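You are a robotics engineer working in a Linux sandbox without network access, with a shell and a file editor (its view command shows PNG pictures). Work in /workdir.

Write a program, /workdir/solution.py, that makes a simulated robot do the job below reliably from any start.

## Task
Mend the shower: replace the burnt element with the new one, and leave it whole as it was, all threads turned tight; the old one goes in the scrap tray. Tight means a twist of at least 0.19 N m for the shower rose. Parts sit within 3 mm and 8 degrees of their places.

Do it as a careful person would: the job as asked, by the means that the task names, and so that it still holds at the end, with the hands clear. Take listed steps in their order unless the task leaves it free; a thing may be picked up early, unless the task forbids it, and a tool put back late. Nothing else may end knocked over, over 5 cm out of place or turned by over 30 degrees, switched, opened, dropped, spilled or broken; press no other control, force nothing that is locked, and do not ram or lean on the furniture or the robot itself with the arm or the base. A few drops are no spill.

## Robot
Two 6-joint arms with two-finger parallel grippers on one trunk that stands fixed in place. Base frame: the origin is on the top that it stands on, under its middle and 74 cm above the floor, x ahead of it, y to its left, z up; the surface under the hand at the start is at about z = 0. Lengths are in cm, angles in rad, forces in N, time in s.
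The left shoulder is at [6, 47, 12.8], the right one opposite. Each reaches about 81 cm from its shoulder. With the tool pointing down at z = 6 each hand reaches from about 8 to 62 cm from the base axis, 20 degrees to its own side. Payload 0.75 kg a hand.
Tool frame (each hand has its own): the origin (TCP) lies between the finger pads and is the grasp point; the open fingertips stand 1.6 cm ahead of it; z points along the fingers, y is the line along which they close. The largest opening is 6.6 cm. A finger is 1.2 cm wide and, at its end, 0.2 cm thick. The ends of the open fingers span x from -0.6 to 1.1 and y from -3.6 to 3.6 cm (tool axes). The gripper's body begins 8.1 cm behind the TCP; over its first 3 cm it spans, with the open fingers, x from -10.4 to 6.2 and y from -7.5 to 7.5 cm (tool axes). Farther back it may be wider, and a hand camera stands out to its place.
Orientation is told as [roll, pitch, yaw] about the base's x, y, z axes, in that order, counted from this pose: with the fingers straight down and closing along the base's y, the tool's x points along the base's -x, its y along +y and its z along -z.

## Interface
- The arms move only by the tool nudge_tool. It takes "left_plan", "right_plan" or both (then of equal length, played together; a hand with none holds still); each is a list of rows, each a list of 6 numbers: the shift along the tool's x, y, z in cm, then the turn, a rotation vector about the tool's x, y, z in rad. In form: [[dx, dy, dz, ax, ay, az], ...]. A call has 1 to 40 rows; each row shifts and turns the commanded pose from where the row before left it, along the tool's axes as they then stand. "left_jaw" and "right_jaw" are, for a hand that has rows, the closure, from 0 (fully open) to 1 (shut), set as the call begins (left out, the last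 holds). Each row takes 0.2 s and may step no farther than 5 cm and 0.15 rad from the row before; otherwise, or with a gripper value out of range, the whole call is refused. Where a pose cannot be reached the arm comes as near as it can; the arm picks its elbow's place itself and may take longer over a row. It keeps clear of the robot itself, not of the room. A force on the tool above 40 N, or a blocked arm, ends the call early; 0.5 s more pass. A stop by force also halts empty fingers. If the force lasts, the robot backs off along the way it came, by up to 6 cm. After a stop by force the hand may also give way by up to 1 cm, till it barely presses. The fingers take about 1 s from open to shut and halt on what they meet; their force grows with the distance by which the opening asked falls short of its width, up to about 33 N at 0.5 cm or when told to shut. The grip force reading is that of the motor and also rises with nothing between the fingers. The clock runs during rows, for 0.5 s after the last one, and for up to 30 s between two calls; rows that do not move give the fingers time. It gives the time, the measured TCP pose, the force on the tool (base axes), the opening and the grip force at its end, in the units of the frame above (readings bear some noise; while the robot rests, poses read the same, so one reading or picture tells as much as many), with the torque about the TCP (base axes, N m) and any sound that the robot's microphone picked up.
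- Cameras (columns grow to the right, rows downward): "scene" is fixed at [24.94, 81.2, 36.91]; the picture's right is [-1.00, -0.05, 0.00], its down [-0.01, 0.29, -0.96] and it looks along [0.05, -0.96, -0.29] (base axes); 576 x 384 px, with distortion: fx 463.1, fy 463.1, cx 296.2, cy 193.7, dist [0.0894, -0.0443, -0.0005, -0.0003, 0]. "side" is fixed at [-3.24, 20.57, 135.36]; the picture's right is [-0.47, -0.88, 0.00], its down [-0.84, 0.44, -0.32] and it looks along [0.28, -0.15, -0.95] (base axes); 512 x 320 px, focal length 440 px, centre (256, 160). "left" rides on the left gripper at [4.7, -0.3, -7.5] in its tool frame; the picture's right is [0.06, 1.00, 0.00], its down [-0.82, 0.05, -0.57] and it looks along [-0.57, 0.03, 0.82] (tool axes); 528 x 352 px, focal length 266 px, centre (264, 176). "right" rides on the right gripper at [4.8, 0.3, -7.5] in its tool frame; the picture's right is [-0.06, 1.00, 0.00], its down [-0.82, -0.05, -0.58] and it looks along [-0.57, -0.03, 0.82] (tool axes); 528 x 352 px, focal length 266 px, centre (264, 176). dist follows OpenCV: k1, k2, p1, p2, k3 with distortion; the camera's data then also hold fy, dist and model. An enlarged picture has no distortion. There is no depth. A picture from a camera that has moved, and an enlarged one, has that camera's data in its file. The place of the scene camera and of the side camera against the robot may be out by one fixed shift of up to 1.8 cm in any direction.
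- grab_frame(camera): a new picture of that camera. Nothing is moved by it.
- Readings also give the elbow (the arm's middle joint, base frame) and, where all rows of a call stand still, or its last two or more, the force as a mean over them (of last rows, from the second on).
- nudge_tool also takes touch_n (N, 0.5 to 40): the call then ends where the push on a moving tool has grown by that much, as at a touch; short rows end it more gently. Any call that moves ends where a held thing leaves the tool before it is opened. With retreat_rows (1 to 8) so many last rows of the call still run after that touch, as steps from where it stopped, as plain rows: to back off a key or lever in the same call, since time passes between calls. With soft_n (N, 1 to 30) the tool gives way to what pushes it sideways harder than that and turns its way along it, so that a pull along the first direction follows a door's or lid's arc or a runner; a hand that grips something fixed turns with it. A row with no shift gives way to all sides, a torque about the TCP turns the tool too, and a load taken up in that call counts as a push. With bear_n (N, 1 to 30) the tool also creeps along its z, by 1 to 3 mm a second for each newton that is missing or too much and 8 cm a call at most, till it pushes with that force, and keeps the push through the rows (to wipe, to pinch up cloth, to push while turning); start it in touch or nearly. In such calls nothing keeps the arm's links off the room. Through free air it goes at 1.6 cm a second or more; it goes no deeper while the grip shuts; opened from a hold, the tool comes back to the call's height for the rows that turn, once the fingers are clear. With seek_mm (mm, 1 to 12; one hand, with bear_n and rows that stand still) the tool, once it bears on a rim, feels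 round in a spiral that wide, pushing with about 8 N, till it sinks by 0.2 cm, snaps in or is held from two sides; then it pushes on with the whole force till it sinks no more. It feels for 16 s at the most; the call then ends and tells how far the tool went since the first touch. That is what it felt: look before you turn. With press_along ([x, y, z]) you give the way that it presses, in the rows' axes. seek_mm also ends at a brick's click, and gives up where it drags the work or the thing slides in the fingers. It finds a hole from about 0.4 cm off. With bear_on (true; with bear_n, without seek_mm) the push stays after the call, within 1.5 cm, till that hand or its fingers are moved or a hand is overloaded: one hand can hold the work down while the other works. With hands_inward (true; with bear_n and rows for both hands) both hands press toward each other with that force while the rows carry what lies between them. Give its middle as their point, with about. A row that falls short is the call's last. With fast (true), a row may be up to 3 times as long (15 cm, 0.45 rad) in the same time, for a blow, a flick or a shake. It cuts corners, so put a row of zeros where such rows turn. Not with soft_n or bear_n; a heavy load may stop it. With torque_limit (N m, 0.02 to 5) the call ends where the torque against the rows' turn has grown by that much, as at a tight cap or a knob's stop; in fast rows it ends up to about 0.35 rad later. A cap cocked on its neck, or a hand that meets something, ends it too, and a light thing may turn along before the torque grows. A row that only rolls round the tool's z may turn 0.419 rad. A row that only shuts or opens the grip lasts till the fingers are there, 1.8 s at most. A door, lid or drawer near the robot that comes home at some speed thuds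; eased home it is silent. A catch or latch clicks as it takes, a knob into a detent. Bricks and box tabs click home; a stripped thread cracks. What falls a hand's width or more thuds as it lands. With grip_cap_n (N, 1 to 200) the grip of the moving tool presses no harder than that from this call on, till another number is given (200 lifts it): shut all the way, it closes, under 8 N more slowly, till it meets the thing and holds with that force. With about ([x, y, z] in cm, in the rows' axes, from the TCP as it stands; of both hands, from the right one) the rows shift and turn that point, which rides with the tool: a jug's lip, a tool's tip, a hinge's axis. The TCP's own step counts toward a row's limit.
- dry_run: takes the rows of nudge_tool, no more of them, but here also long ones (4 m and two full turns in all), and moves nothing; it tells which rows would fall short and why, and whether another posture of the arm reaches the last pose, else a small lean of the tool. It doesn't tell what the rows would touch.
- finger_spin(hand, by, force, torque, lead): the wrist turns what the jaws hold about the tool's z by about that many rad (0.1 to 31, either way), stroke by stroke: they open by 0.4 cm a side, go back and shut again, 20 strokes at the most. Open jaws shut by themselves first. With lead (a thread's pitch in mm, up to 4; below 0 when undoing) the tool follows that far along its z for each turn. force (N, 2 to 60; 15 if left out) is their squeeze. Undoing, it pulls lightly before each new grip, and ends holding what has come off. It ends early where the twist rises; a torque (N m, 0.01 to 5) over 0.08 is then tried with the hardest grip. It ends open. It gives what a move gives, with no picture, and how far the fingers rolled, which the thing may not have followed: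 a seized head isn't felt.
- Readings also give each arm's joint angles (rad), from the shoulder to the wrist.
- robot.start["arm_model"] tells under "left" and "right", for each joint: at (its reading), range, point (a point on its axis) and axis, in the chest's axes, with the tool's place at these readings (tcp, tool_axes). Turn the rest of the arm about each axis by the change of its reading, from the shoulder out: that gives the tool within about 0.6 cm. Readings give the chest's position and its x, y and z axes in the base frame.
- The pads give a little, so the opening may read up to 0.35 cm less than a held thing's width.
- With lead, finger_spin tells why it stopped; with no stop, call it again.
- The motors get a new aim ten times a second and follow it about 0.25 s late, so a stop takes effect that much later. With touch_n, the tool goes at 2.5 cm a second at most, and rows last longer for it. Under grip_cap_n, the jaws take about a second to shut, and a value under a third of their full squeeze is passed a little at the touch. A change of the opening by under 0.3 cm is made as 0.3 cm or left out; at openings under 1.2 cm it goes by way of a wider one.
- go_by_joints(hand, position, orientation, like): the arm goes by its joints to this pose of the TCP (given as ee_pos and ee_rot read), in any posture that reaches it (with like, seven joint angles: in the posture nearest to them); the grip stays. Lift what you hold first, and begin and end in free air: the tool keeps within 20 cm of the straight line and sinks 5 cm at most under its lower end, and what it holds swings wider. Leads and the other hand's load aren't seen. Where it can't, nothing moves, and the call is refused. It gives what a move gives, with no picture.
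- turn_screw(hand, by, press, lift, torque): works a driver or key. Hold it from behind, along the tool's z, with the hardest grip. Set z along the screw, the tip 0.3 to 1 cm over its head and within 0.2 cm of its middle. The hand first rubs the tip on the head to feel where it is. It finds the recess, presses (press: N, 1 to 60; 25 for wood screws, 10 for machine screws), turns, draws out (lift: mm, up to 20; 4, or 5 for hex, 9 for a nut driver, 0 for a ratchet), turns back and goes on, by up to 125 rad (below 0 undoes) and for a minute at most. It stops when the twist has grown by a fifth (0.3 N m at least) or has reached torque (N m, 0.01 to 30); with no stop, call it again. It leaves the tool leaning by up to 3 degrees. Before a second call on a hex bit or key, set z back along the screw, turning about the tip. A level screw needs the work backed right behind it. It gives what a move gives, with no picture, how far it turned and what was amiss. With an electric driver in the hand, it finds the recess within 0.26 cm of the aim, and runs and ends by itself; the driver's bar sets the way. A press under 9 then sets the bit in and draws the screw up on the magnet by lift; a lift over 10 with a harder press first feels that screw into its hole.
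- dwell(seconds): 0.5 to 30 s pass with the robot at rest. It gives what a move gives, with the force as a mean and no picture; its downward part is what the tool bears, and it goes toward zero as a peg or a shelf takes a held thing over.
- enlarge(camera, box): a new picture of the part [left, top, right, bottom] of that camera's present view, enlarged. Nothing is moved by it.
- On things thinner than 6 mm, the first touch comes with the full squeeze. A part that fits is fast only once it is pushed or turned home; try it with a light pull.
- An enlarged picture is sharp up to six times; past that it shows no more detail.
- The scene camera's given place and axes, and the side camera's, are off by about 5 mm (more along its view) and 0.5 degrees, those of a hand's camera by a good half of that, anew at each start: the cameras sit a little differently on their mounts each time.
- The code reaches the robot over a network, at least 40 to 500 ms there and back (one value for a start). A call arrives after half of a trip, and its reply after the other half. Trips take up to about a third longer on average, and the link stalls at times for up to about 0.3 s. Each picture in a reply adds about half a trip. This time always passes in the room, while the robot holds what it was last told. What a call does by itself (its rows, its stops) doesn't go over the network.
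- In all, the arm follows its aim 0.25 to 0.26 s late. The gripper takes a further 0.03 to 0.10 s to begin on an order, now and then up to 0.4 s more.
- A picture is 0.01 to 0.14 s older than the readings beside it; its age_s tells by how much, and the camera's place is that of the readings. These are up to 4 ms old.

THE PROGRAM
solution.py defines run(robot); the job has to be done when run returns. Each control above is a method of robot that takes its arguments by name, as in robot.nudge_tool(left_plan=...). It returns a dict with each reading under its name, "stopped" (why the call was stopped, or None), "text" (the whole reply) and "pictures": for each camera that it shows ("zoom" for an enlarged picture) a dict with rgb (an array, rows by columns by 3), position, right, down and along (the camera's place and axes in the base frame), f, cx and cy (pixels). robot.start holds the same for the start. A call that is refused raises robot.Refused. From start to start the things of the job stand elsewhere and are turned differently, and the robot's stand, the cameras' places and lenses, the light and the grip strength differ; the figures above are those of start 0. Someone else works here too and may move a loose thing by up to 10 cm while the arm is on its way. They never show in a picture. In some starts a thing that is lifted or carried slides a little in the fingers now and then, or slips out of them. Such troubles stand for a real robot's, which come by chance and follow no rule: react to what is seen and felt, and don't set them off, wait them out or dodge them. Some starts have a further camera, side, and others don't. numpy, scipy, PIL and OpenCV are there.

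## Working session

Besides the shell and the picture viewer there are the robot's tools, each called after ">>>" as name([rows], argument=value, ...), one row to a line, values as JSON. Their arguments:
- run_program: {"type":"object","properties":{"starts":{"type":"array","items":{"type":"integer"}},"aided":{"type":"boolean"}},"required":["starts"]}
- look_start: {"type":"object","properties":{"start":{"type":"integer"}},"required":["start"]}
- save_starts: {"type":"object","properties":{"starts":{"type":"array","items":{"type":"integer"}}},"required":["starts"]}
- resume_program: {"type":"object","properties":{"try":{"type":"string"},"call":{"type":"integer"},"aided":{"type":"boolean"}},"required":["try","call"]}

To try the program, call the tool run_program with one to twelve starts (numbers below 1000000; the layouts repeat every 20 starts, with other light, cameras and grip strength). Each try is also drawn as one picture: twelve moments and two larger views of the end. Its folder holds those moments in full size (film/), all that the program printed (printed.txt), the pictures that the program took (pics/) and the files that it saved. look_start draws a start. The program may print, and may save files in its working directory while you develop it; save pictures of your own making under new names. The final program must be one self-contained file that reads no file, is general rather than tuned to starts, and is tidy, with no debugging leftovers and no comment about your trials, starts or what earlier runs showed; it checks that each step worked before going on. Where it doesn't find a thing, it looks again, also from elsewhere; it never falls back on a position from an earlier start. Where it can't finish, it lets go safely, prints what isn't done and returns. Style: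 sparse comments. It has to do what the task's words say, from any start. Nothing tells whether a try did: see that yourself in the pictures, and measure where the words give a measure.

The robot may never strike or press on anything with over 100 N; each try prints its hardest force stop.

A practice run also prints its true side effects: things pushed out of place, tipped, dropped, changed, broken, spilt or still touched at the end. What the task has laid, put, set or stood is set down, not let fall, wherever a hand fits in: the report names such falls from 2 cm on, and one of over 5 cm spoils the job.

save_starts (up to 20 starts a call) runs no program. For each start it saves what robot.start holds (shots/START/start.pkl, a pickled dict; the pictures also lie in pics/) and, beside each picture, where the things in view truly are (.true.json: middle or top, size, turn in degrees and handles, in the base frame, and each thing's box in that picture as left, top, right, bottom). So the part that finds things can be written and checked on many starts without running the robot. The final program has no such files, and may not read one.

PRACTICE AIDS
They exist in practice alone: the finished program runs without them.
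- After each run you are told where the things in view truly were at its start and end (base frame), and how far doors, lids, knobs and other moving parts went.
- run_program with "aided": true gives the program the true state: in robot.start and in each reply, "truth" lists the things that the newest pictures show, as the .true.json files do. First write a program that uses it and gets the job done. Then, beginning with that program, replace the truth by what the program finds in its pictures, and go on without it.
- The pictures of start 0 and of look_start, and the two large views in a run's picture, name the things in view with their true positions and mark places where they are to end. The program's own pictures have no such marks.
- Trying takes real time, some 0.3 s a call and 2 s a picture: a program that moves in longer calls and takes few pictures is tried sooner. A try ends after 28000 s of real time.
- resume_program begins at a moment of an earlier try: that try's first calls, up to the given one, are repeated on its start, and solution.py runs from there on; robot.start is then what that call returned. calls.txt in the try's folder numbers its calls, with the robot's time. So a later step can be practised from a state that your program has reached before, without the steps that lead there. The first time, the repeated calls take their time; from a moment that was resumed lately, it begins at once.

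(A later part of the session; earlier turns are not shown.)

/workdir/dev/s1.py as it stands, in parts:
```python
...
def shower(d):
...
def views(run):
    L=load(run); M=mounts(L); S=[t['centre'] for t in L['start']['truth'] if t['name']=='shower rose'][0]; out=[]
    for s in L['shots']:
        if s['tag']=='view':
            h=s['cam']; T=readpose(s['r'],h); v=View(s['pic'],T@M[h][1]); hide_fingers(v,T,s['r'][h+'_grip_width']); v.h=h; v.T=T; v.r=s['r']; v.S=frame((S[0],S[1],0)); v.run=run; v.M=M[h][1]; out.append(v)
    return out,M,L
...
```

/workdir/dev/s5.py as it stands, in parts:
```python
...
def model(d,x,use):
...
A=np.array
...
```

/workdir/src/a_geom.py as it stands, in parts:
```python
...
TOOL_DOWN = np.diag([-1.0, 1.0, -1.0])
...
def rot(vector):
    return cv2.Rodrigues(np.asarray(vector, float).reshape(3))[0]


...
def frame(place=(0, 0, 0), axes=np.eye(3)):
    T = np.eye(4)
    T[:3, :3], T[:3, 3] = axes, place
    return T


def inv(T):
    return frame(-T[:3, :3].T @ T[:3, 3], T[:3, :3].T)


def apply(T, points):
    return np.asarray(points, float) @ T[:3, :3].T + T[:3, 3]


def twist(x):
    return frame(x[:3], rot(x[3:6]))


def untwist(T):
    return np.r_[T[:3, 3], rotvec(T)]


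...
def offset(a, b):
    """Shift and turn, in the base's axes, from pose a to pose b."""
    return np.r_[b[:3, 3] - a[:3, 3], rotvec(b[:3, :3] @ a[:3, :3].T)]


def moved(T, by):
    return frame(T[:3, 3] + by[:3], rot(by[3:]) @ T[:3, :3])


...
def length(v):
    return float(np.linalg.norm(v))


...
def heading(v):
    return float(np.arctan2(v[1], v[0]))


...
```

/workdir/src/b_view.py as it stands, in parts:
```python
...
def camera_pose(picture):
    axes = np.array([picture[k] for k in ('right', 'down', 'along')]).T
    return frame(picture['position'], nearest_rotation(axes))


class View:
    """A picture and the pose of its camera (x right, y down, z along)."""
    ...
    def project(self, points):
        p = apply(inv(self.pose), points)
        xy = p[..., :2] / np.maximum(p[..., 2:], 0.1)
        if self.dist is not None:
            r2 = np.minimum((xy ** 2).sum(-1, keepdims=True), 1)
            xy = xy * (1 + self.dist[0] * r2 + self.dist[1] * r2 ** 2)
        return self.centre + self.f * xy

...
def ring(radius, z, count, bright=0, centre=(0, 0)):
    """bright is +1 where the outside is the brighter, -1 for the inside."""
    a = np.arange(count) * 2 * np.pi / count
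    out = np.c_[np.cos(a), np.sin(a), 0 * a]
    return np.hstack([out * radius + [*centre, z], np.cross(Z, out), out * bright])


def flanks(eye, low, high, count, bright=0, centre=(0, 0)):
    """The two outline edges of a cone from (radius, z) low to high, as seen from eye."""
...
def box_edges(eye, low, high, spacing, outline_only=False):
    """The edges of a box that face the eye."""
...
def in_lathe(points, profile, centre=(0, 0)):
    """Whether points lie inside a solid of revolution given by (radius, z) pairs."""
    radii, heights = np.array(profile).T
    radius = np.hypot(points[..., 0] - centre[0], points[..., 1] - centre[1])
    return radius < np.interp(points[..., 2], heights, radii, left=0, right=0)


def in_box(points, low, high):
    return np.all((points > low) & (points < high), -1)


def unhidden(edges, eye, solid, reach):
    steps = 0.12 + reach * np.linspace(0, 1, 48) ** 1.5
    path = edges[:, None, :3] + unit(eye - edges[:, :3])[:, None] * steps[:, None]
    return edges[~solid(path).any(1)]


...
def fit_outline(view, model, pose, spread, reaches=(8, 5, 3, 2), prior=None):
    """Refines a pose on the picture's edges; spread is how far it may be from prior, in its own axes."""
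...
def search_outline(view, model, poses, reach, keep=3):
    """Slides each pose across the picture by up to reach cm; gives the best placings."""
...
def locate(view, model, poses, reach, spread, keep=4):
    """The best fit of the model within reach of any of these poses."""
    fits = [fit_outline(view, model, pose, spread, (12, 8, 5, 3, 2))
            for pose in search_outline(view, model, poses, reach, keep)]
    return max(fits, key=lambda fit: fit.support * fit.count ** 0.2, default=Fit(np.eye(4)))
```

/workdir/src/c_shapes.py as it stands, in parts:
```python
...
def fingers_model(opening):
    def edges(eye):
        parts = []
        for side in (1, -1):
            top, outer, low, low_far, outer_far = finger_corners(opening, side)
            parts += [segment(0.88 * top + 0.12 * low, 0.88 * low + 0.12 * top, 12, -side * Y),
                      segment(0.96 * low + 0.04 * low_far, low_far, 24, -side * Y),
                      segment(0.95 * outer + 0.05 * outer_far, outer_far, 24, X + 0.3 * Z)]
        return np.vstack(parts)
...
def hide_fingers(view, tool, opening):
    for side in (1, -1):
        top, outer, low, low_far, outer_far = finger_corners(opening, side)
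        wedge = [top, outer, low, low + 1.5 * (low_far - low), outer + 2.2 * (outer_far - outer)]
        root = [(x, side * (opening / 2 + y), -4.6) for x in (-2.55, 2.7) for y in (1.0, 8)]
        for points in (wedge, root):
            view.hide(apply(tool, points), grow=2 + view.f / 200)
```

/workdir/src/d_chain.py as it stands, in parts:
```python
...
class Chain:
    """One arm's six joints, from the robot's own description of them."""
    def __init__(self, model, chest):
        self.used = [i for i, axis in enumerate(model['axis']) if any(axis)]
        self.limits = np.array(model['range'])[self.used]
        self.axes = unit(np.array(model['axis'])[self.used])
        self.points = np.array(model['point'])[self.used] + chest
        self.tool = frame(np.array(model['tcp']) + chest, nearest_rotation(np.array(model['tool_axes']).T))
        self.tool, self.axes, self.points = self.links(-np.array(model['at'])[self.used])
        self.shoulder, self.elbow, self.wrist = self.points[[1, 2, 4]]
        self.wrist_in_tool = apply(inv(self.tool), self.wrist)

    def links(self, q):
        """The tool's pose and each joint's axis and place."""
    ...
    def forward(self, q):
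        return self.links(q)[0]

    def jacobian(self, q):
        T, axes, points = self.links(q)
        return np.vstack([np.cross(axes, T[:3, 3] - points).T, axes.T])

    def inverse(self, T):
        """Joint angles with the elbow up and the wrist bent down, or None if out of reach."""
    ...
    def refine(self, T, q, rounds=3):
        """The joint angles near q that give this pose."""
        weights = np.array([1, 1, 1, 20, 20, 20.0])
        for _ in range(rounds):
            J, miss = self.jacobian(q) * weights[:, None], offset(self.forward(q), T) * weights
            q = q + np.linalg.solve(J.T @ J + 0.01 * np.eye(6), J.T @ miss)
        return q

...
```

View /workdir/pics/m.png

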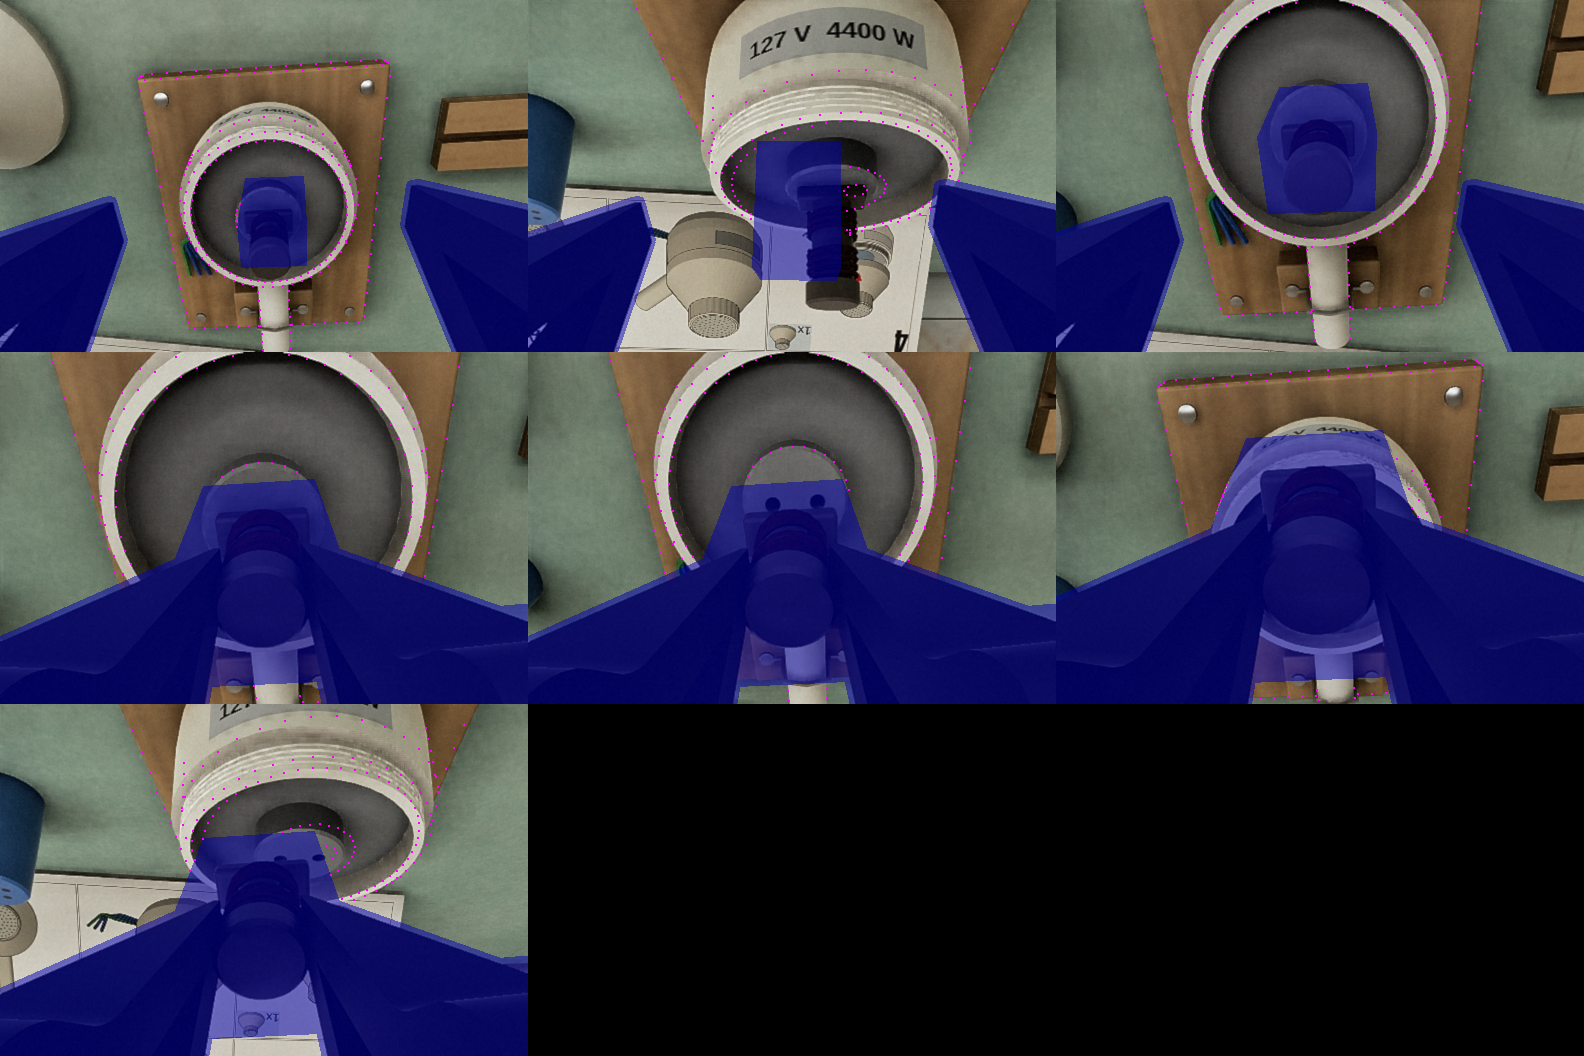

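```bash
cd /workdir; cat >> src/c_shapes.py <<'E'


# ---------------------------------------------------------------- the shower (frame: under its axis, x along the pipe)

BOARD = np.array([[-6.15, -7.42, 0.0], [13.4, 7.42, 1.845]])
PIPE = frame((0, 0, 4.94), rot(Y * np.pi / 2))
PIPE_RADIUS, PIPE_END = 1.08, 13.5
BODY = [(3.5, 1.8), (4.97, 4.5), (4.97, 7.4)]
SEAT = 7.5
ROSE = [(5.0, 0.0), (5.0, 1.45), (2.71, 5.15), (2.71, 7.2)]
NECK_OUTER, NECK_INNER, NECK_TOP = 4.6, 4.2, 8.5
PEDESTAL, PEDESTAL_TOP = 1.78, 8.6
HOLE_RADIUS, PIN_SPACING = 0.25, 0.8
CUP = [(2.1, 0.0), (2.1, 6.25), (1.95, 6.4)]


def placed(edges, pose):
    R = pose[:3, :3].T
    return np.hstack([apply(pose, edges[:, :3]), edges[:, 3:6] @ R, edges[:, 6:] @ R])


def slim(profile, by=0.04):
    return [(r - by, min(z, profile[-1][1] - by)) for r, z in profile]


class Shape:
    """edges(eye) gives the candidate edges, inside(points) tells what hides them."""

    def __init__(self, edges, inside, size):
        self.edges, self.inside, self.size = edges, inside, size

    def __call__(self, eye):
        return unhidden(self.edges(eye), eye, self.inside, self.size)

    def at(self, pose):
        back = inv(pose)
        return Shape(lambda eye: placed(self.edges(apply(back, eye)), pose),
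                     lambda points: self.inside(apply(back, points)), self.size)

    def blank(self):
        """The shape as a mere cover, with no edges of its own."""
        return Shape(lambda eye: np.zeros((0, 9)), self.inside, self.size)

    def __add__(self, other):
        return Shape(lambda eye: np.vstack([self.edges(eye), other.edges(eye)]),
                     lambda points: self.inside(points) | other.inside(points), max(self.size, other.size))


def base_edges(eye):
    return np.vstack([box_edges(eye, *BOARD, 1.0),
                      placed(flanks(apply(inv(PIPE), eye), (PIPE_RADIUS, 5.5), (PIPE_RADIUS, PIPE_END), 10, -1), PIPE),
                      flanks(eye, (5, 4.5), (5, 7.2), 5, -1)])


def in_base(points):
    pipe = [(PIPE_RADIUS - 0.05, 0), (PIPE_RADIUS - 0.05, PIPE_END)]
    return (in_box(points, BOARD[0] + 0.05, BOARD[1] - 0.05) | in_lathe(points, BODY)
            | in_lathe(apply(inv(PIPE), points), pipe))


def rose_edges(eye):
    skirt, shoulder, neck, top = ROSE
    return np.vstack([ring(*shoulder, 48), ring(*neck, 32), ring(*top, 40), flanks(eye, shoulder, neck, 10, -1),
                      flanks(eye, (neck[0], neck[1] + 0.2), (top[0], top[1] - 0.3), 6),
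                      flanks(eye, skirt, shoulder, 4, -1)])


def socket_edges(eye):
    holes = [ring(HOLE_RADIUS, PEDESTAL_TOP, 8, 1, (0, side * PIN_SPACING)) for side in (1, -1)]
    return np.vstack([ring(NECK_OUTER, NECK_TOP, 40, -1), ring(NECK_INNER, NECK_TOP, 72, 1),
                      ring(PEDESTAL, PEDESTAL_TOP, 32, -1)] + holes)


def in_socket(points):
    radius, z = np.hypot(points[..., 0], points[..., 1]), points[..., 2]
    wall = (radius > NECK_INNER + 0.04) & (radius < NECK_OUTER - 0.04) & (z < NECK_TOP - 0.04)
    return (z > 7) & (wall | (radius < PEDESTAL - 0.04) & (z < PEDESTAL_TOP - 0.04))


def cup_edges(eye):
    foot, shoulder, top = CUP
    return np.vstack([ring(*foot, 32), ring(*shoulder, 40), flanks(eye, foot, shoulder, 20)])


ON_SEAT = frame((0, 0, SEAT))
BASE_SHAPE = Shape(base_edges, in_base, 14)
ROSE_SHAPE = Shape(rose_edges, lambda points: in_lathe(points, slim(ROSE)), 12)
CUP_SHAPE = Shape(cup_edges, lambda points: in_lathe(points, slim(CUP)), 8)
OPEN_SHOWER = BASE_SHAPE + Shape(socket_edges, in_socket, 10)
WHOLE_SHOWER = BASE_SHAPE + ROSE_SHAPE.at(ON_SEAT)
E
cat > src/e_arm.py <<'E'


# ---------------------------------------------------------------- how far the tools are from their readings

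def cross_matrix(v):
    return np.cross(np.eye(3), v)


def lever(arm):
    """Maps a shift and a turn about one point to those of another point, arm away from it."""
    M = np.eye(6)
    M[:3, 3:] = -cross_matrix(arm)
    return M


def both(R):
    return np.kron(np.eye(2), R)


class Bias:
    """A Gaussian process over the tools' reading errors, fed by sightings of the fixed shower."""

    LOCAL = np.array([0.12] * 3 + [0.008] * 3) ** 2
    DRIFT = np.array([0.04] * 3 + [0.003] * 3) ** 2
    NOISE = np.array([0.015] * 3 + [0.002] * 3) ** 2
    SHOWER = np.array([1.5, 1.5, 0, 0, 0, 0.04])

    def __init__(self):
        self.shower, self.sightings, self.weights = None, [], None

    def describe(self, arm, q):
        """The ways in which the shower's place and this arm's flaws show in the tool's pose."""
        T = arm.chain.forward(q)
        wrist = T[:3, :3] @ rot(-arm.chain.roll_sense * q[5] * Z)
        own = np.hstack([arm.chain.jacobian(q) * [0.025, 0.025, 0.025, 0.05, 0.03, 0.05],
                         np.eye(6)[:, :3] * 0.6, both(wrist)[:, 3:] * 0.025,
                         both(T[:3, :3]) * ([0.06] * 3 + [0.006] * 3)])
        return arm, q, own, lever(T[:3, 3] - self.shower[:3, 3]) * self.SHOWER

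    def covariance(self, a, b, apart):
        K = a[3] @ b[3].T
        if a[0] is b[0]:
            near = np.exp(-0.5 * (((a[1] - b[1]) / [0.5, 0.4, 0.5, 0.6, 0.6, 2.5]) ** 2).sum())
            K = K + a[2] @ b[2].T + np.diag(near * (self.LOCAL + self.DRIFT * np.exp(-apart / 2)))
        return K

    def add(self, arm, fit):
        """fit is the shower as seen while the arm stands where it is."""
        if self.shower is None:
            self.shower = frame(fit.pose[:3, 3] * [1, 1, 0], rot(Z * heading(fit.pose[:3, 0])))
        tool = inv(fit.pose) @ arm.pose
        to_tool = lever(tool[:3, 3])
        self.sightings.append((arm, arm.q, arm.read, tool, 6 * to_tool @ np.linalg.inv(fit.information) @ to_tool.T))
        self.sightings = self.sightings[:10] + self.sightings[10:][-30:]
        self.update()

    def update(self):
        R = both(self.shower[:3, :3])
        self.cases = [self.describe(arm, q) for arm, q, *_ in self.sightings]
        K = np.block([[self.covariance(a, b, abs(i - j)) for j, b in enumerate(self.cases)]
                      for i, a in enumerate(self.cases)])
        for i, sighting in enumerate(self.sightings):
            K[6 * i:6 * i + 6, 6 * i:6 * i + 6] += R @ sighting[4] @ R.T + np.diag(self.NOISE)
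        errors = [offset(read, self.shower @ tool) for _, _, read, tool, _ in self.sightings]
        self.weights = np.linalg.solve(K, np.concatenate(errors)).reshape(-1, 6)

    def recentre(self):
        """Puts the shower where the sightings so far say that it stands."""
        shift = self.SHOWER * sum(case[3].T @ w for case, w in zip(self.cases, self.weights))
        self.shower = moved(self.shower, -shift)
        self.update()

    def at(self, arm, q):
        if self.shower is None:
            return np.zeros(6)
        here, last = self.describe(arm, q), len(self.cases) - 1
        return sum(self.covariance(here, case, last - i) @ self.weights[i] for i, case in enumerate(self.cases))


# ---------------------------------------------------------------- an arm

FULL_OPENING = 6.6


class Arm:
    """Moves one arm by its joints, taking up their play, and closes the loop on the readings."""

    PLAY = np.array([0.003, 0.015, 0.007, 0.004, 0.004, 0.003])
    STIFFNESS = np.array([50.0, 280.0, 250.0, 14.0, 45.0, 12.0]) * 100

    def __init__(self, robot, hand, bias):
        self.robot, self.hand, self.bias = robot, hand, bias
        self.chain = Chain(robot.start['arm_model'][hand], np.array(robot.start['chest position']))
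        self.heard, self.load = [], np.zeros((0, 3))
        self.take(robot.start)
        self.aim, self.slack, self.strain = self.q, np.zeros(6), np.zeros(6)
        self.given_mount = self.mount = inv(self.read) @ camera_pose(robot.start['pictures'][hand])

    def take(self, reply):
        self.reply = reply
        self.opening, self.force, self.torque = (
            np.array(reply[f'{self.hand}_{key}'], float) for key in ('grip_width', 'contact_force', 'ft_torque'))
        axes = Rotation.from_euler('xyz', reply[f'{self.hand}_ee_rot']).as_matrix() @ TOOL_DOWN
        self.read = frame(reply[f'{self.hand}_ee_pos'], axes)
        self.q = self.chain.refine(self.read, np.array(reply[f'{self.hand}_joint angles'])[self.chain.used])
        self.stopped = reply.get('stopped')
        if reply.get('heard'):
            self.heard.append(str(reply['heard']))

    @property
    def pose(self):
        """Where the tool truly is, as far as known."""
        return moved(self.read, self.bias.at(self, self.q))

    def joints_for(self, pose):
        q = self.chain.inverse(moved(pose, -self.bias.at(self, self.q)))
        for _ in range(2):
            q = None if q is None else self.chain.inverse(moved(pose, -self.bias.at(self, q)))
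        return q

    def command(self, aims, pace=1.0, jaw=None, rest=1, **options):
        """Leads the aim through these joint angles."""
        poses = [self.chain.forward(self.aim)]
        for a, b in zip([self.aim] + aims, aims):
            rolls = np.allclose(a[:5], b[:5])
            fine = [self.chain.forward(a + (b - a) * s) for s in np.linspace(0, 1, 9)]
            moves = np.array([offset(u, v) for u, v in zip(fine, fine[1:])])
            size = 8 * max(np.linalg.norm(moves[:, :3], axis=1).max() / 4,
                           np.linalg.norm(moves[:, 3:], axis=1).max() / (0.14 if not rolls else 0.145))
            count = int(size / pace) + 1
            poses += [self.chain.forward(a + (b - a) * (k + 1) / count) for k in range(count)]
        rows = [untwist(inv(a) @ b).tolist() for a, b in zip(poses, poses[1:])] + [[0.0] * 6] * rest
        if jaw is not None:
            options[f'{self.hand}_jaw'] = jaw
        before, change = self.q, (aims[-1] - self.aim if aims else 0)
        self.aim = self.aim + change
        for first in range(0, len(rows), 40):
            self.take(self.robot.nudge_tool(**{f'{self.hand}_plan': rows[first:first + 40]}, **options))
            if self.stopped:
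                self.aim, self.slack, self.strain = self.q, self.PLAY * [0, 1, 1, 0, 0, 0], np.zeros(6)
                return False
        lag = self.slack + self.strain + change - (self.q - before)
        self.slack = np.clip(lag, -self.PLAY, self.PLAY)
        self.strain = lag - self.slack
        return True

    def step(self, dq, **options):
        """Turns the joints by dq, the play taken up first."""
        sense = np.clip(dq / 0.002, -1, 1)
        take_up = abs(sense) * (np.sign(dq) * self.PLAY - self.slack)
        return self.command([self.aim + take_up, self.aim + take_up + dq], **options)

    def correction(self, pose):
        """The joint change toward a nearby pose; small ones spare the sticky shoulder."""
        miss = offset(self.pose, pose)
        dq = self.chain.refine(moved(self.read, miss), self.q) - self.q
        if abs(dq[1]) < 0.004 and self.slack[1] * np.sign(dq[1]) < 0.7 * self.PLAY[1]:
            weights = np.array([1, 1, 1, 4, 4, 4.0])
            J = self.chain.jacobian(self.q) * weights[:, None] * [1, 0, 1, 1, 1, 1]
            dq = np.linalg.solve(J.T @ J + 0.5 * np.eye(6), J.T @ (miss * weights))
        return dq

    def settle(self, pose, within=0.1, tries=6, **options):
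        """Homes in on a nearby pose in free air."""
        for _ in range(tries):
            miss = offset(self.pose, pose)
            if length(miss[:3]) < within and length(miss[3:]) < 0.01 + within / 12:
                return True
            self.strain = np.zeros(6)
            if not self.step(self.correction(pose), **options):
                return False
        return length(offset(self.pose, pose)[:3]) < 2 * within

    def slide(self, pose, stride=1.0, pace=0.3):
        """Goes straight to a pose, stride by stride, steering back onto the line."""
        start = self.pose
        way = offset(start, pose)
        count = int(max(length(way[:3]), 15 * length(way[3:])) / stride) + 1
        for k in range(count):
            self.strain = np.zeros(6)
            if not self.step(self.correction(moved(start, way * (k + 1) / count)), pace=pace):
                return False
        return True

    def push(self, force):
        """Adds this force, in N, to what the tool presses with, and hardly tilts it."""
        return self.step(self.chain.jacobian(self.q)[:3].T @ force / self.STIFFNESS, pace=0.1)

    def ease(self):
        """Takes off what the tool presses with."""
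        return self.command([self.aim - self.strain - self.slack], pace=0.3)

    def open(self, width=FULL_OPENING):
        self.load = np.zeros((0, 3))
        return self.command([], jaw=float(np.clip(1 - width / FULL_OPENING, 0, 1)), rest=3, grip_cap_n=200)

    def shut(self, force=200):
        self.command([], jaw=1.0, rest=6, grip_cap_n=force)
        return float(self.opening)

    def look(self, points=None, border=12):
        """A picture from the hand's camera, enlarged on these points."""
        if points is None:
            picture = self.robot.grab_frame(camera=self.hand)['pictures'][self.hand]
        else:
            whole = View(self.robot.start['pictures'][self.hand], self.pose @ self.mount)
            pixels, size = whole.project(points), np.array([whole.width, whole.height])
            low, high = np.clip(pixels.min(0) - border, 0, size), np.clip(pixels.max(0) + border, 0, size)
            half = size / 2 * np.clip(((high - low) / size).max(), 0.17, 1)
            middle = np.clip((low + high) / 2, half, size - half)
            box = [int(round(v)) for v in (*(middle - half), *(middle + half))]
            picture = self.robot.enlarge(camera=self.hand, box=box)['pictures']['zoom']
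        self.read = camera_pose(picture) @ inv(self.given_mount)
        self.q = self.chain.refine(self.read, self.q, 1)
        view = View(picture, self.pose @ self.mount)
        hide_fingers(view, self.pose, self.opening)
        return view

    def calibrate(self):
        """Finds how the camera sits on the hand from the outline of the fingers."""
        picture = self.robot.enlarge(camera=self.hand, box=[130, 80, 400, 260])['pictures']['zoom']
        self.given_mount = inv(self.read) @ camera_pose(picture)
        view, fingers = View(picture, self.given_mount), fingers_model(self.opening)
        start = search_outline(view, fingers, [frame(Z * z) for z in (-0.4, 0, 0.4)], 1.0)[0]
        fit = fit_outline(view, fingers, start, [0.4] * 3 + [0.005] * 3, (20, 12, 8, 5, 3, 2), np.eye(4))
        self.mount = inv(fit.pose) @ self.given_mount if fit.support > 0.7 else self.given_mount
        return fit.support > 0.85
E
python3 - <<'E'
p='/workdir/src/d_chain.py'; s=open(p).read()
s=s.replace("        self.wrist_in_tool = apply(inv(self.tool), self.wrist)\n","        self.wrist_in_tool = apply(inv(self.tool), self.wrist)\n        self.roll_sense = np.sign(self.axes[5] @ self.tool[:3, 2])\n")
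open(p,'w').write(s)
E
cd dev; cat > g1.py <<'E'
from s1 import *
class FA: pass
for r in ('014_start0','014_start1','014_start3'):
    V,M,L=views(r); st=L['start']; B=Bias(); A={}
    for h in ('left','right'):
        A[h]=FA(); A[h].chain=Chain(st['arm_model'][h],np.array(st['chest position']))
    for i,v in enumerate(V):
        a=A[v.h]; a.read=v.T; a.q=a.chain.inverse(v.T); a.pose=moved(a.read,B.at(a,a.q)); v.pose=a.pose@v.M
        S=B.shower if B.shower is not None else v.S
        f=locate(v,WHOLE_SHOWER,[S@twist([0,0,0,0,0,y]) for y in (-.1,-.05,0,.05,.1)],3,[1,1,1,.08,.08,.08])
        e=offset(a.pose,S@inv(f.pose)@a.pose)
        if f.support>.7: B.add(a,f)
        e2=offset(moved(a.read,B.at(a,a.q)),B.shower@inv(f.pose)@a.pose)
        if i in(2,5): B.recentre(); print('S',B.shower[:2,3],heading(B.shower[:3,0]))
        print(r[4:],v.h[0],'%.2f'%f.support,'pred',np.round(e[:3]*10,1),np.round(e[3:]*1000),'post',np.round(e2[:3]*10,1),np.round(e2[3:]*1000))
E
time python3 g1.py
```

```text
start0 r 0.88 pred [-4.6 -2.1  0.2] [46. 66. 16.] post [ 0.5 -0.1  0.2] [ 1.  3. -0.]
start0 r 0.83 pred [0.6 0.2 1.2] [ 1.  4. -4.] post [-0.   0.   0.2] [ 0.  0. -1.]
S [ 37.163 -10.045] -0.014707876797486938
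start0 r 0.93 pred [ 0.6 -0.6 -0. ] [ 4. -5.  2.] post [-0.  -0.1 -0.1] [ 1. -0.  0.]
start0 r 0.83 pred [-0.1 -1.2  0.1] [-2. -2. -5.] post [-0.2 -0.3  0.1] [ 2. -1. -3.]
start0 r 0.89 pred [ 0.5 -0.1 -0.2] [0. 4. 8.] post [0.3 0.2 0. ] [-0.  2.  4.]
S [36.615 -9.533] -0.004548199077297803
start0 r 0.94 pred [2.1 0.1 2.2] [-0. 17. -6.] post [1.2 0.2 0.6] [ 0.  9. -2.]
start0 r 0.81 pred [0.1 0.4 0.5] [  6.  13. -12.] post [0.4 0.7 1. ] [ 2.  8. -6.]
start0 r 0.93 pred [0.3 2.3 0.6] [-13.   1.  -8.] post [0.3 1.  0.2] [-5.  1. -1.]
start0 r 0.95 pred [ 0.4  1.3 -0.9] [-2.  0.  3.] post [ 0.4  0.9 -0.5] [-3.  0.  1.]
start0 r 0.88 pred [1.1 0.8 2.6] [-17.   9.   0.] post [0.8 0.7 1.8] [-9.  4.  3.]
start0 r 0.97 pred [-2.   1.6 -0.3] [ -5.  -5. -11.] post [-1.4  0.9 -0.3] [-2. -3. -7.]
start0 r 0.91 pred [ 1.7 -1.   1.7] [ 7. 10. -3.] post [ 1.1 -0.5  0.5] [ 4.  6. -2.]
start0 r 0.84 pred [ 0.8  1.1 -0.9] [-7. -2. -3.] post [ 0.3  0.5 -0.3] [-3.  1. -1.]
start0 l 0.90 pred [-1.8  5.1  0.7] [  46.  -30. -109.] post [0.4 0.1 0.2] [ 1.  1. -2.]
start0 l 0.75 pred [2.9 6.3 1.5] [ 11. -15.  26.] post [-0.   0.5  0.4] [ 3. -2. -2.]
start0 l 0.88 pred [ 1.  -2.3  4.6] [10.  3. -6.] post [ 1.3 -1.7  2.5] [11.  2. -4.]
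start0 l 0.79 pred [2.3 0.1 1. ] [-3. 17. -9.] post [1.9 0.1 0.9] [ 1.  8. -3.]
start0 l 0.90 pred [-0.9 -1.9  3.5] [ 21. -11.  -0.] post [-0.5 -2.   2.3] [13. -5.  0.]
start0 l 0.88 pred [-0.2 -0.3 -1.6] [-0.  0.  2.] post [-0.1 -0.3 -0.5] [-0. -1.  1.]
start0 l 0.95 pred [ 0.3 -1.7  0.9] [ 7. -5.  3.] post [-0.1 -1.   0.4] [ 5. -2. -0.]
start0 l 0.82 pred [ 1.4 -1.3 -0.4] [-4.  5.  1.] post [ 0.8 -0.6 -0.2] [1. 3. 2.]
start1 r 0.82 pred [-1.6  7.2 -2.3] [ 15. -34.  90.] post [-0.1 -0.1 -0. ] [ 0. -1. -0.]
start1 r 0.88 pred [-1.2 -2.   0.5] [-0. -7.  5.] post [-0.3 -0.2  0.1] [-0. -2.  2.]
S [ 27.133 -11.029] -0.05041357503932093
start1 r 0.83 pred [ 1.9 -2.3  0.3] [ 4. -8.  1.] post [ 0.  -0.4 -0. ] [ 2. -1. -1.]
start1 r 0.85 pred [-0.3 -1.3  0.5] [-2. -4. -2.] post [-0.1 -0.3  0.2] [ 1. -1. -1.]
start1 r 0.68 pred [ 2.8 -0.3 -0.7] [ 4. 15.  3.] post [ 2.8 -0.3 -0.7] [ 4. 15.  3.]
S [ 27.725 -10.721] -0.029671543661933034
start1 r 0.87 pred [-1.9 -1.2 -2.1] [ 4. -7.  1.] post [-1.  -0.4 -0.7] [ 2. -5.  0.]
start1 r 0.88 pred [1.1 0.3 2.3] [-3. 17.  0.] post [ 1.1 -0.2  0.9] [-0.  9.  1.]
start1 r 0.78 pred [ 0.6 -0.6  0.5] [-4. 15. -3.] post [ 0.2 -0.   1.2] [-1.  9. -0.]
start1 r 0.88 pred [0.2 1.6 2.1] [-9.  2. -2.] post [0.3 0.7 0.3] [-4.  1.  0.]
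start1 r 0.90 pred [ 1.1  1.4 -0.4] [-4. -0.  3.] post [ 0.7  1.  -0.3] [-4.  1.  2.]
start1 r 0.85 pred [-0.1 -0.5  2.2] [-7.  8.  4.] post [ 0.5 -0.1  0.9] [-4.  3.  2.]
start1 r 0.91 pred [-0.6  2.8  1.2] [-16.  -5.   2.] post [-0.2  1.9  0.5] [-9. -2.  1.]
start1 r 0.90 pred [ 2.3 -0.5  1.5] [ 5. 10. -3.] post [ 1.4 -0.4  0.5] [ 3.  7. -2.]
start1 r 0.84 pred [ 0.9  1.1 -0.3] [-7.  3. -4.] post [ 0.5  0.5 -0.1] [-3.  2. -2.]
start1 l 0.95 pred [17.7 -8.5  0.4] [ 28. -39. -45.] post [ 0.3 -0.3  0.2] [ 2.  0. -1.]
start1 l 0.83 pred [-2.6  0.7  1. ] [  7.  18. -17.] post [ 0.4 -0.   0.5] [ 3.  2. -2.]
start1 l 0.95 pred [ 2.3 -0.9  2. ] [ 6.  2. -4.] post [ 1.6 -0.7  1.2] [ 6.  3. -4.]
start1 l 0.91 pred [3.3 1.7 1.2] [-5. 10. -8.] post [1.8 0.8 0.7] [-0.  6. -5.]
start1 l 0.90 pred [-1.1 -2.9  2.7] [21. -7. -2.] post [-0.5 -2.3  2. ] [13. -4. -0.]
start1 l 0.95 pred [-0.6 -0.8 -1.1] [ 0. -4. -1.] post [-0.3 -0.5 -0.4] [ 1. -2.  1.]
start1 l 0.98 pred [ 0.6 -1.7  0.5] [ 5.  1. -1.] post [ 0.3 -0.9  0.2] [ 4.  0. -2.]
start1 l 0.89 pred [ 0.4 -0.9 -0.2] [0. 3. 2.] post [ 0.4 -0.5 -0.1] [1. 2. 2.]
start3 r 0.92 pred [-5.   9.3 -2.7] [ 30. -27.  14.] post [-0.1 -0.1 -0. ] [ 1. -1. -0.]
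start3 r 0.87 pred [-1.  -0.5  0.8] [ 2. -3.  3.] post [-0.1 -0.   0.2] [ 0. -1.  1.]
S [37.225 -5.736] -0.01616180756818731
start3 r 0.86 pred [ 1.  -1.5  0.2] [-9. -8. -3.] post [-0.  -0.2  0.1] [ 0. -0. -1.]
start3 r 0.90 pred [0.7 2.3 2.7] [-5. 15.  0.] post [0.8 0.  0.5] [ 0.  6. -0.]
start3 r 0.84 pred [-0.2  0.5  1.3] [ 4. 18. -7.] post [0.1 0.6 1.6] [ 1. 11. -4.]
S [37.719 -5.397] -0.00898711897625475
start3 r 0.93 pred [0.1 1.2 1.6] [-11.   1.  -1.] post [0.2 0.4 0.2] [-4.  1.  1.]
start3 r 0.94 pred [ 0.4  1.1 -1.1] [-2. -1.  2.] post [ 0.3  0.8 -0.6] [-2. -0.  1.]
start3 r 0.90 pred [0.  0.  3.3] [-11.   6.   3.] post [0.7 0.3 1.4] [-7.  4.  3.]
start3 r 0.97 pred [-2.2  1.5 -0.1] [-7. -5. -9.] post [-1.3  0.9 -0.1] [-3. -3. -6.]
start3 r 0.93 pred [ 0.8  0.9 -0.7] [-5. -3. -0.] post [ 0.3  0.4 -0.3] [-2.  0.  0.]
start3 l 0.95 pred [14.5 -5.   1.2] [ 4. 35. 36.] post [ 0.3 -0.4  0.2] [ 2.  1. -1.]
start3 l 0.82 pred [-1.4  1.2  1.1] [11.  4.  3.] post [-0.2 -0.2  0.5] [ 4. -0.  1.]
start3 l 0.94 pred [ 2.3 -1.2  3. ] [ 8.  4. -5.] post [ 1.7 -1.   1.8] [ 7.  4. -5.]
start3 l 0.88 pred [3.9 1.8 0.9] [-9. 17. -7.] post [1.9 0.3 0.8] [-0.  8. -3.]
start3 l 0.91 pred [-0.9 -2.4  2.3] [17. -6.  1.] post [-0.6 -2.   1.7] [11. -3.  1.]
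start3 l 0.95 pred [-0.4 -0.4 -1.4] [-2. -0.  4.] post [-0.3 -0.3 -0.6] [-1. -1.  2.]
start3 l 0.96 pred [ 0.4 -1.3  0.4] [ 6. -2.  1.] post [ 0.1 -0.8  0.2] [ 4. -0. -1.]
start3 l 0.88 pred [ 0.8 -0.9 -0.3] [-3.  4.  2.] post [ 0.5 -0.5 -0.2] [0. 3. 2.]
real	0m13.226s
user	0m12.732s
sys	0m0.667s
```

```bash
cd /workdir/dev; cat > s6.py <<'E'
from s5 import *
D=[d for d in D if d['sup']>.78]
comp=A([1e-6,.03,.03,.3,.3,1e-6])
for name,use in {'a':dict(off=off,comp=comp),'b':dict(off=off,comp=comp,tool=tool),'c':dict(off=off,comp=comp,bt=A([3.]*3),tool=tool),'d':dict(off=off,comp=comp,wr=A([.1]*3),tool=tool),'e':dict(off=off,comp=comp,bt=A([3.]*3),wr=A([.1]*3),tool=tool),'f':dict(off=off,comp=comp,sgn=A([1e-6,1e-6,1e-6,.01,.01,1e-6]),tool=tool),'g':dict(off=off,comp=comp,sgn=A([1e-6,1e-6,1e-6,.01,.01,1e-6]),tool=tool,wr=A([.1]*3),bt=A([3.]*3))}.items():
    line=name.ljust(22); xs=[]
    for run in ('014_start0','014_start1','014_start3'):
      for h in ('right',):
        dd=[d for d in D if d['run']==run and d['h']==h]; n=sum(len(s) for s in use.values())
        def err(x): return A([untwist(inv(model(d,x,use))@d['Tt']) for d in dd])
        r=least_squares(lambda x:np.r_[(err(x)/([.05]*3+[.004]*3)).ravel(),x],np.zeros(n)); e=err(r.x)
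        line+='  %.2fmm %.1fmrad'%(10*np.sqrt((e[:,:3]**2).sum(1).mean()),1000*np.sqrt((e[:,3:]**2).sum(1).mean())); xs.append(r.x*np.concatenate(list(use.values())))
    print(line,list(use)); print(A(xs))
E
time python3 s6.py
```

```text
a                       2.23mm 16.6mrad  2.37mm 16.0mrad  2.40mm 18.0mrad ['off', 'comp']
[[-0.028 -0.011 -0.02   0.076  0.016 -0.022 -0.     0.004  0.011  0.053 -0.023  0.   ]
 [ 0.029  0.001 -0.003 -0.033 -0.024 -0.07   0.     0.002 -0.002 -0.007 -0.019  0.   ]
 [ 0.028 -0.013 -0.036 -0.021 -0.027  0.005  0.     0.007  0.021  0.059 -0.023  0.   ]]
b                       1.78mm 10.3mrad  1.95mm 12.0mrad  2.08mm 14.5mrad ['off', 'comp', 'tool']
[[-0.024 -0.018 -0.017  0.071  0.014 -0.019  0.     0.006  0.01   0.051 -0.022  0.    -0.044 -0.084  0.111 -0.006  0.013 -0.   ]
 [ 0.031 -0.007 -0.    -0.039 -0.024 -0.068 -0.     0.004 -0.002  0.017 -0.028 -0.    -0.068  0.077  0.13  -0.001  0.012 -0.   ]
 [ 0.028 -0.021 -0.024 -0.023 -0.031  0.006  0.     0.008  0.015  0.06  -0.02  -0.     0.02   0.081  0.159 -0.001  0.011  0.   ]]
c                       1.35mm 8.5mrad  1.40mm 9.7mrad  1.25mm 9.7mrad ['off', 'comp', 'bt', 'tool']
[[-0.024  0.01  -0.034  0.074  0.008 -0.019  0.    -0.     0.014 -0.003 -0.018 -0.    -0.248 -0.5    0.255 -0.062 -0.006  0.175 -0.003  0.013 -0.   ]
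 [ 0.017  0.008 -0.015 -0.035 -0.03  -0.08  -0.     0.001  0.005 -0.013 -0.011 -0.    -0.611 -0.101  0.245 -0.072  0.006  0.231 -0.002  0.011 -0.   ]
 [ 0.008  0.014 -0.046 -0.017 -0.038 -0.013 -0.     0.001  0.019 -0.005 -0.006  0.    -1.094 -0.088  0.262 -0.043  0.006  0.19  -0.001  0.013 -0.   ]]
d                       1.62mm 9.6mrad  1.85mm 10.6mrad  1.87mm 12.9mrad ['off', 'comp', 'wr', 'tool']
[[-0.022 -0.003 -0.     0.065  0.028 -0.008 -0.     0.003 -0.009  0.041 -0.01  -0.    -0.01  -0.017 -0.008 -0.034 -0.071 -0.003 -0.003  0.012 -0.   ]
 [ 0.033  0.01   0.008 -0.044 -0.008 -0.033 -0.     0.    -0.015  0.019 -0.021 -0.    -0.009 -0.02  -0.032 -0.055  0.118  0.027  0.002  0.01  -0.   ]
 [ 0.03  -0.006 -0.017 -0.031 -0.013  0.004  0.     0.007  0.002  0.063 -0.008 -0.    -0.013 -0.021  0.005  0.002  0.111  0.017  0.004  0.011  0.   ]]
e                       1.21mm 8.0mrad  1.38mm 8.4mrad  1.19mm 7.1mrad ['off', 'comp', 'bt', 'wr', 'tool']
[[-0.02   0.019 -0.014  0.066  0.015 -0.007 -0.    -0.002 -0.002  0.004 -0.005  0.    -0.18  -0.484  0.458 -0.01  -0.013 -0.007 -0.049  0.003  0.152 -0.001  0.011 -0.   ]
 [ 0.016  0.022 -0.006 -0.04  -0.014 -0.039 -0.    -0.001 -0.006  0.006 -0.003  0.    -0.652  0.06   0.411 -0.004 -0.024 -0.04  -0.048  0.019  0.144 -0.     0.009 -0.   ]
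 [ 0.006  0.028 -0.032 -0.024 -0.016 -0.006 -0.     0.001  0.005  0.035  0.019 -0.    -1.147  0.238  0.731 -0.008 -0.033 -0.007 -0.021 -0.002  0.099  0.     0.01  -0.   ]]
f                       1.67mm 10.6mrad  1.86mm 12.4mrad  2.07mm 14.1mrad ['off', 'comp', 'sgn', 'tool']
[[-0.024 -0.019 -0.03   0.07   0.014 -0.019  0.     0.007  0.019  0.148 -0.012  0.     0.     0.    -0.    -0.013 -0.002  0.    -0.031 -0.089  0.123 -0.006  0.014 -0.   ]
 [ 0.031 -0.008 -0.002 -0.039 -0.024 -0.068 -0.     0.004 -0.     0.038  0.078 -0.     0.     0.    -0.    -0.002 -0.009 -0.    -0.073  0.082  0.13  -0.002  0.012 -0.   ]
 [ 0.028 -0.022 -0.033 -0.024 -0.03   0.006  0.     0.009  0.022  0.122 -0.004 -0.     0.     0.     0.    -0.009 -0.002 -0.     0.027  0.082  0.166 -0.001  0.012  0.   ]]
g                       1.02mm 8.2mrad  1.27mm 8.6mrad  1.09mm 7.0mrad ['off', 'comp', 'sgn', 'tool', 'wr', 'bt']
[[-0.019  0.023 -0.028  0.065  0.02  -0.007 -0.    -0.002  0.006  0.131 -0.031  0.     0.    -0.    -0.    -0.017  0.002 -0.    -0.025  0.001  0.143 -0.     0.012 -0.    -0.011 -0.019 -0.007 -0.151
  -0.495  0.525]
 [ 0.016  0.023 -0.014 -0.04  -0.011 -0.04  -0.    -0.001 -0.     0.085  0.032 -0.    -0.     0.    -0.    -0.009 -0.004  0.    -0.045  0.016  0.137 -0.001  0.009 -0.    -0.004 -0.027 -0.04  -0.68
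   0.097  0.425]
 [ 0.006  0.028 -0.042 -0.024 -0.016 -0.006  0.     0.001  0.012  0.108  0.014 -0.    -0.     0.    -0.    -0.011 -0.    -0.    -0.01  -0.002  0.1    0.     0.011 -0.    -0.008 -0.033 -0.006 -1.156
   0.226  0.744]]
real	0m17.665s
user	0m17.772s
sys	0m0.068s
```

```bash
cd /workdir/dev; cat > s6.py <<'E'
from s5 import *
D=[d for d in D if d['sup']>.78]
comp=A([1e-6,.03,.03,.3,.3,1e-6]); bt=A([3.]*3); wr=A([.1]*3)
for name,use in {'a':dict(off=off,bt=bt,br=wr,tool=tool),'b':dict(off=off,bt=bt,br=wr,wr=wr,tool=tool),'c':dict(off=off,bt=bt,wr=wr,tool=tool,gain=A([.03]*6)),'d':dict(off=off,bt=bt,wr=wr,tool=tool,wt=bt),'e':dict(off=off,bt=bt,wr=wr,tool=tool)}.items():
    line=name.ljust(22); xs=[]; es=[]
    for run in ('014_start0','014_start1','014_start3'):
      for h in ('right',):
        dd=[d for d in D if d['run']==run and d['h']==h]; n=sum(len(s) for s in use.values())
        def err(x): return A([offset(model(d,x,use),d['Tt']) for d in dd])
        r=least_squares(lambda x:np.r_[(err(x)/([.05]*3+[.004]*3)).ravel(),x],np.zeros(n)); e=err(r.x)
        line+='  %.2fmm %.1fmrad'%(10*np.sqrt((e[:,:3]**2).sum(1).mean()),1000*np.sqrt((e[:,3:]**2).sum(1).mean())); xs.append(r.x*np.concatenate(list(use.values())))
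        if name=='e' and run=='014_start0':
            for d,ee in zip(dd,e): print('z',np.round(d['T'][:3,2],2),'x',np.round(d['T'][:3,0],2),'p',np.round(d['T'][:3,3]-(36.5,-10,0)),np.round(ee[:3]*10,1),np.round(ee[3:]*1000))
    print(line,list(use)); print(A(xs))
E
time python3 s6.py
```

```text
a                       1.17mm 7.7mrad  1.48mm 8.2mrad  1.29mm 9.7mrad ['off', 'bt', 'br', 'tool']
[[-0.017  0.006 -0.012  0.063  0.006 -0.025 -0.155 -0.539  0.219  0.007  0.015 -0.011 -0.066 -0.005  0.202 -0.001  0.009 -0.   ]
 [ 0.021  0.007 -0.008 -0.04  -0.032 -0.084 -0.55  -0.141  0.186 -0.002  0.008 -0.008 -0.082  0.017  0.258 -0.002  0.008 -0.   ]
 [ 0.011  0.015 -0.018 -0.022 -0.039 -0.017 -1.027 -0.1    0.246  0.004  0.007 -0.006 -0.048  0.011  0.193 -0.     0.011 -0.   ]]
b                       1.21mm 7.5mrad  1.41mm 7.2mrad  1.12mm 8.5mrad ['off', 'bt', 'br', 'wr', 'tool']
[[-0.017  0.01  -0.016  0.064  0.013 -0.011 -0.101 -0.518  0.256  0.001  0.014 -0.009 -0.003 -0.012 -0.011 -0.052  0.002  0.157 -0.001  0.009 -0.   ]
 [ 0.017  0.016 -0.015 -0.038 -0.016 -0.041 -0.627  0.027  0.225 -0.009  0.009 -0.005  0.    -0.026 -0.043 -0.054  0.015  0.157 -0.001  0.007 -0.   ]
 [ 0.007  0.028 -0.025 -0.022 -0.021 -0.006 -1.115  0.117  0.532 -0.006  0.003 -0.002 -0.008 -0.031 -0.006 -0.021  0.009  0.068  0.     0.01  -0.   ]]
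c                       0.92mm 5.6mrad  1.15mm 6.6mrad  0.85mm 5.2mrad ['off', 'bt', 'wr', 'tool', 'gain']
[[-0.021  0.014 -0.008  0.065  0.003 -0.006 -0.2   -0.523  0.448 -0.011 -0.007 -0.006  0.024  0.001  0.006 -0.     0.01  -0.    -0.014 -0.018 -0.016 -0.009 -0.013 -0.002]
 [ 0.021  0.023 -0.01  -0.045 -0.023 -0.039 -0.685 -0.078  0.474 -0.008 -0.021 -0.038  0.006  0.014  0.007 -0.001  0.008 -0.    -0.017 -0.013 -0.008 -0.01  -0.003 -0.001]
 [ 0.008  0.027 -0.018 -0.028 -0.034 -0.005 -1.194  0.072  0.587 -0.011 -0.018 -0.005  0.057 -0.    -0.015  0.     0.01  -0.    -0.016 -0.013 -0.014 -0.011 -0.016 -0.002]]
d                       0.94mm 8.0mrad  1.27mm 8.6mrad  0.89mm 9.1mrad ['off', 'bt', 'wr', 'tool', 'wt']
[[-0.021  0.004 -0.004  0.069 -0.002 -0.008 -0.431 -0.499  0.693 -0.008  0.003 -0.008 -0.044 -0.025  0.    -0.001  0.012 -0.    -0.119 -0.173  0.531]
 [ 0.018  0.014 -0.007 -0.037 -0.028 -0.039 -0.66  -0.076  0.597 -0.003 -0.01  -0.04  -0.042  0.016  0.     0.     0.009 -0.     0.012 -0.051  0.376]
 [ 0.008  0.021 -0.014 -0.017 -0.028 -0.005 -1.214  0.074  0.768 -0.003 -0.022 -0.006 -0.011 -0.01   0.     0.001  0.012 -0.    -0.155 -0.185  0.321]]
z [-0.01 -0.01 -1.  ] x [-1.    0.    0.01] p [-5. -0. 26.] [-0.1 -0.4 -0.9] [ 2. -4.  4.]
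z [-0.01 -0.01 -1.  ] x [-1.    0.    0.01] p [-3.  0. 21.] [-0.8 -0.1 -0.2] [ 2. -6.  3.]
z [-0.01 -0.02 -1.  ] x [-0.27  0.96 -0.01] p [-1.  4. 23.] [-0.1  0.7  0.1] [-4. -4.  5.]
z [-0.03 -0.03 -1.  ] x [-0.07 -1.    0.03] p [-0. -4. 22.] [-0.1 -1.2 -0.5] [ 6. -0. -0.]
z [ 0.47 -0.03 -0.88] x [-0.88 -0.02 -0.47] p [-12.   0.  19.] [ 0.4 -0.6  1.1] [2. 8. 0.]
z [ 0.78 -0.01 -0.63] x [-0.63  0.   -0.78] p [-14.  -0.  14.] [-1.2 -0.  -0.1] [ 7.  8. -7.]
z [ 0.29  0.35 -0.89] x [-0.56 -0.7  -0.46] p [ -8. -10.  21.] [ 0.3  0.  -0.1] [-4.  2. -1.]
z [ 0.12  0.15 -0.98] x [-0.61 -0.77 -0.19] p [-7. -9. 30.] [ 0.3 -0.  -1.2] [ 2. -0.  3.]
z [ 0.47  0.61 -0.64] x [-0.4  -0.5  -0.77] p [-12. -15.  16.] [0.4 0.3 1.3] [-9.  9. -3.]
z [-0.02  0.38 -0.92] x [ 0.02 -0.92 -0.38] p [  0. -13.  24.] [-0.9  1.  -0.6] [-3. -2. -5.]
z [ 0.31 -0.23 -0.92] x [-0.76  0.51 -0.39] p [-10.   7.  23.] [ 1.  -0.7  1.4] [5. 6. 1.]
z [ 0.17  0.2  -0.97] x [-0.47  0.88  0.1 ] p [-6.  0. 25.] [ 0.6  1.  -0.4] [-9. -1. -1.]
e                       1.22mm 8.2mrad  1.37mm 8.6mrad  1.08mm 8.8mrad ['off', 'bt', 'wr', 'tool']
[[-0.02   0.013 -0.015  0.067  0.014 -0.007 -0.157 -0.456  0.383 -0.01  -0.011 -0.007 -0.047 -0.009  0.153 -0.001  0.012 -0.   ]
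 [ 0.016  0.017 -0.012 -0.039 -0.017 -0.039 -0.658  0.058  0.398 -0.004 -0.02  -0.041 -0.05   0.007  0.16  -0.     0.01  -0.   ]
 [ 0.006  0.03  -0.024 -0.022 -0.02  -0.006 -1.145  0.155  0.653 -0.008 -0.029 -0.006 -0.016  0.003  0.066  0.001  0.012 -0.   ]]
real	0m12.597s
user	0m12.721s
sys	0m0.061s
```

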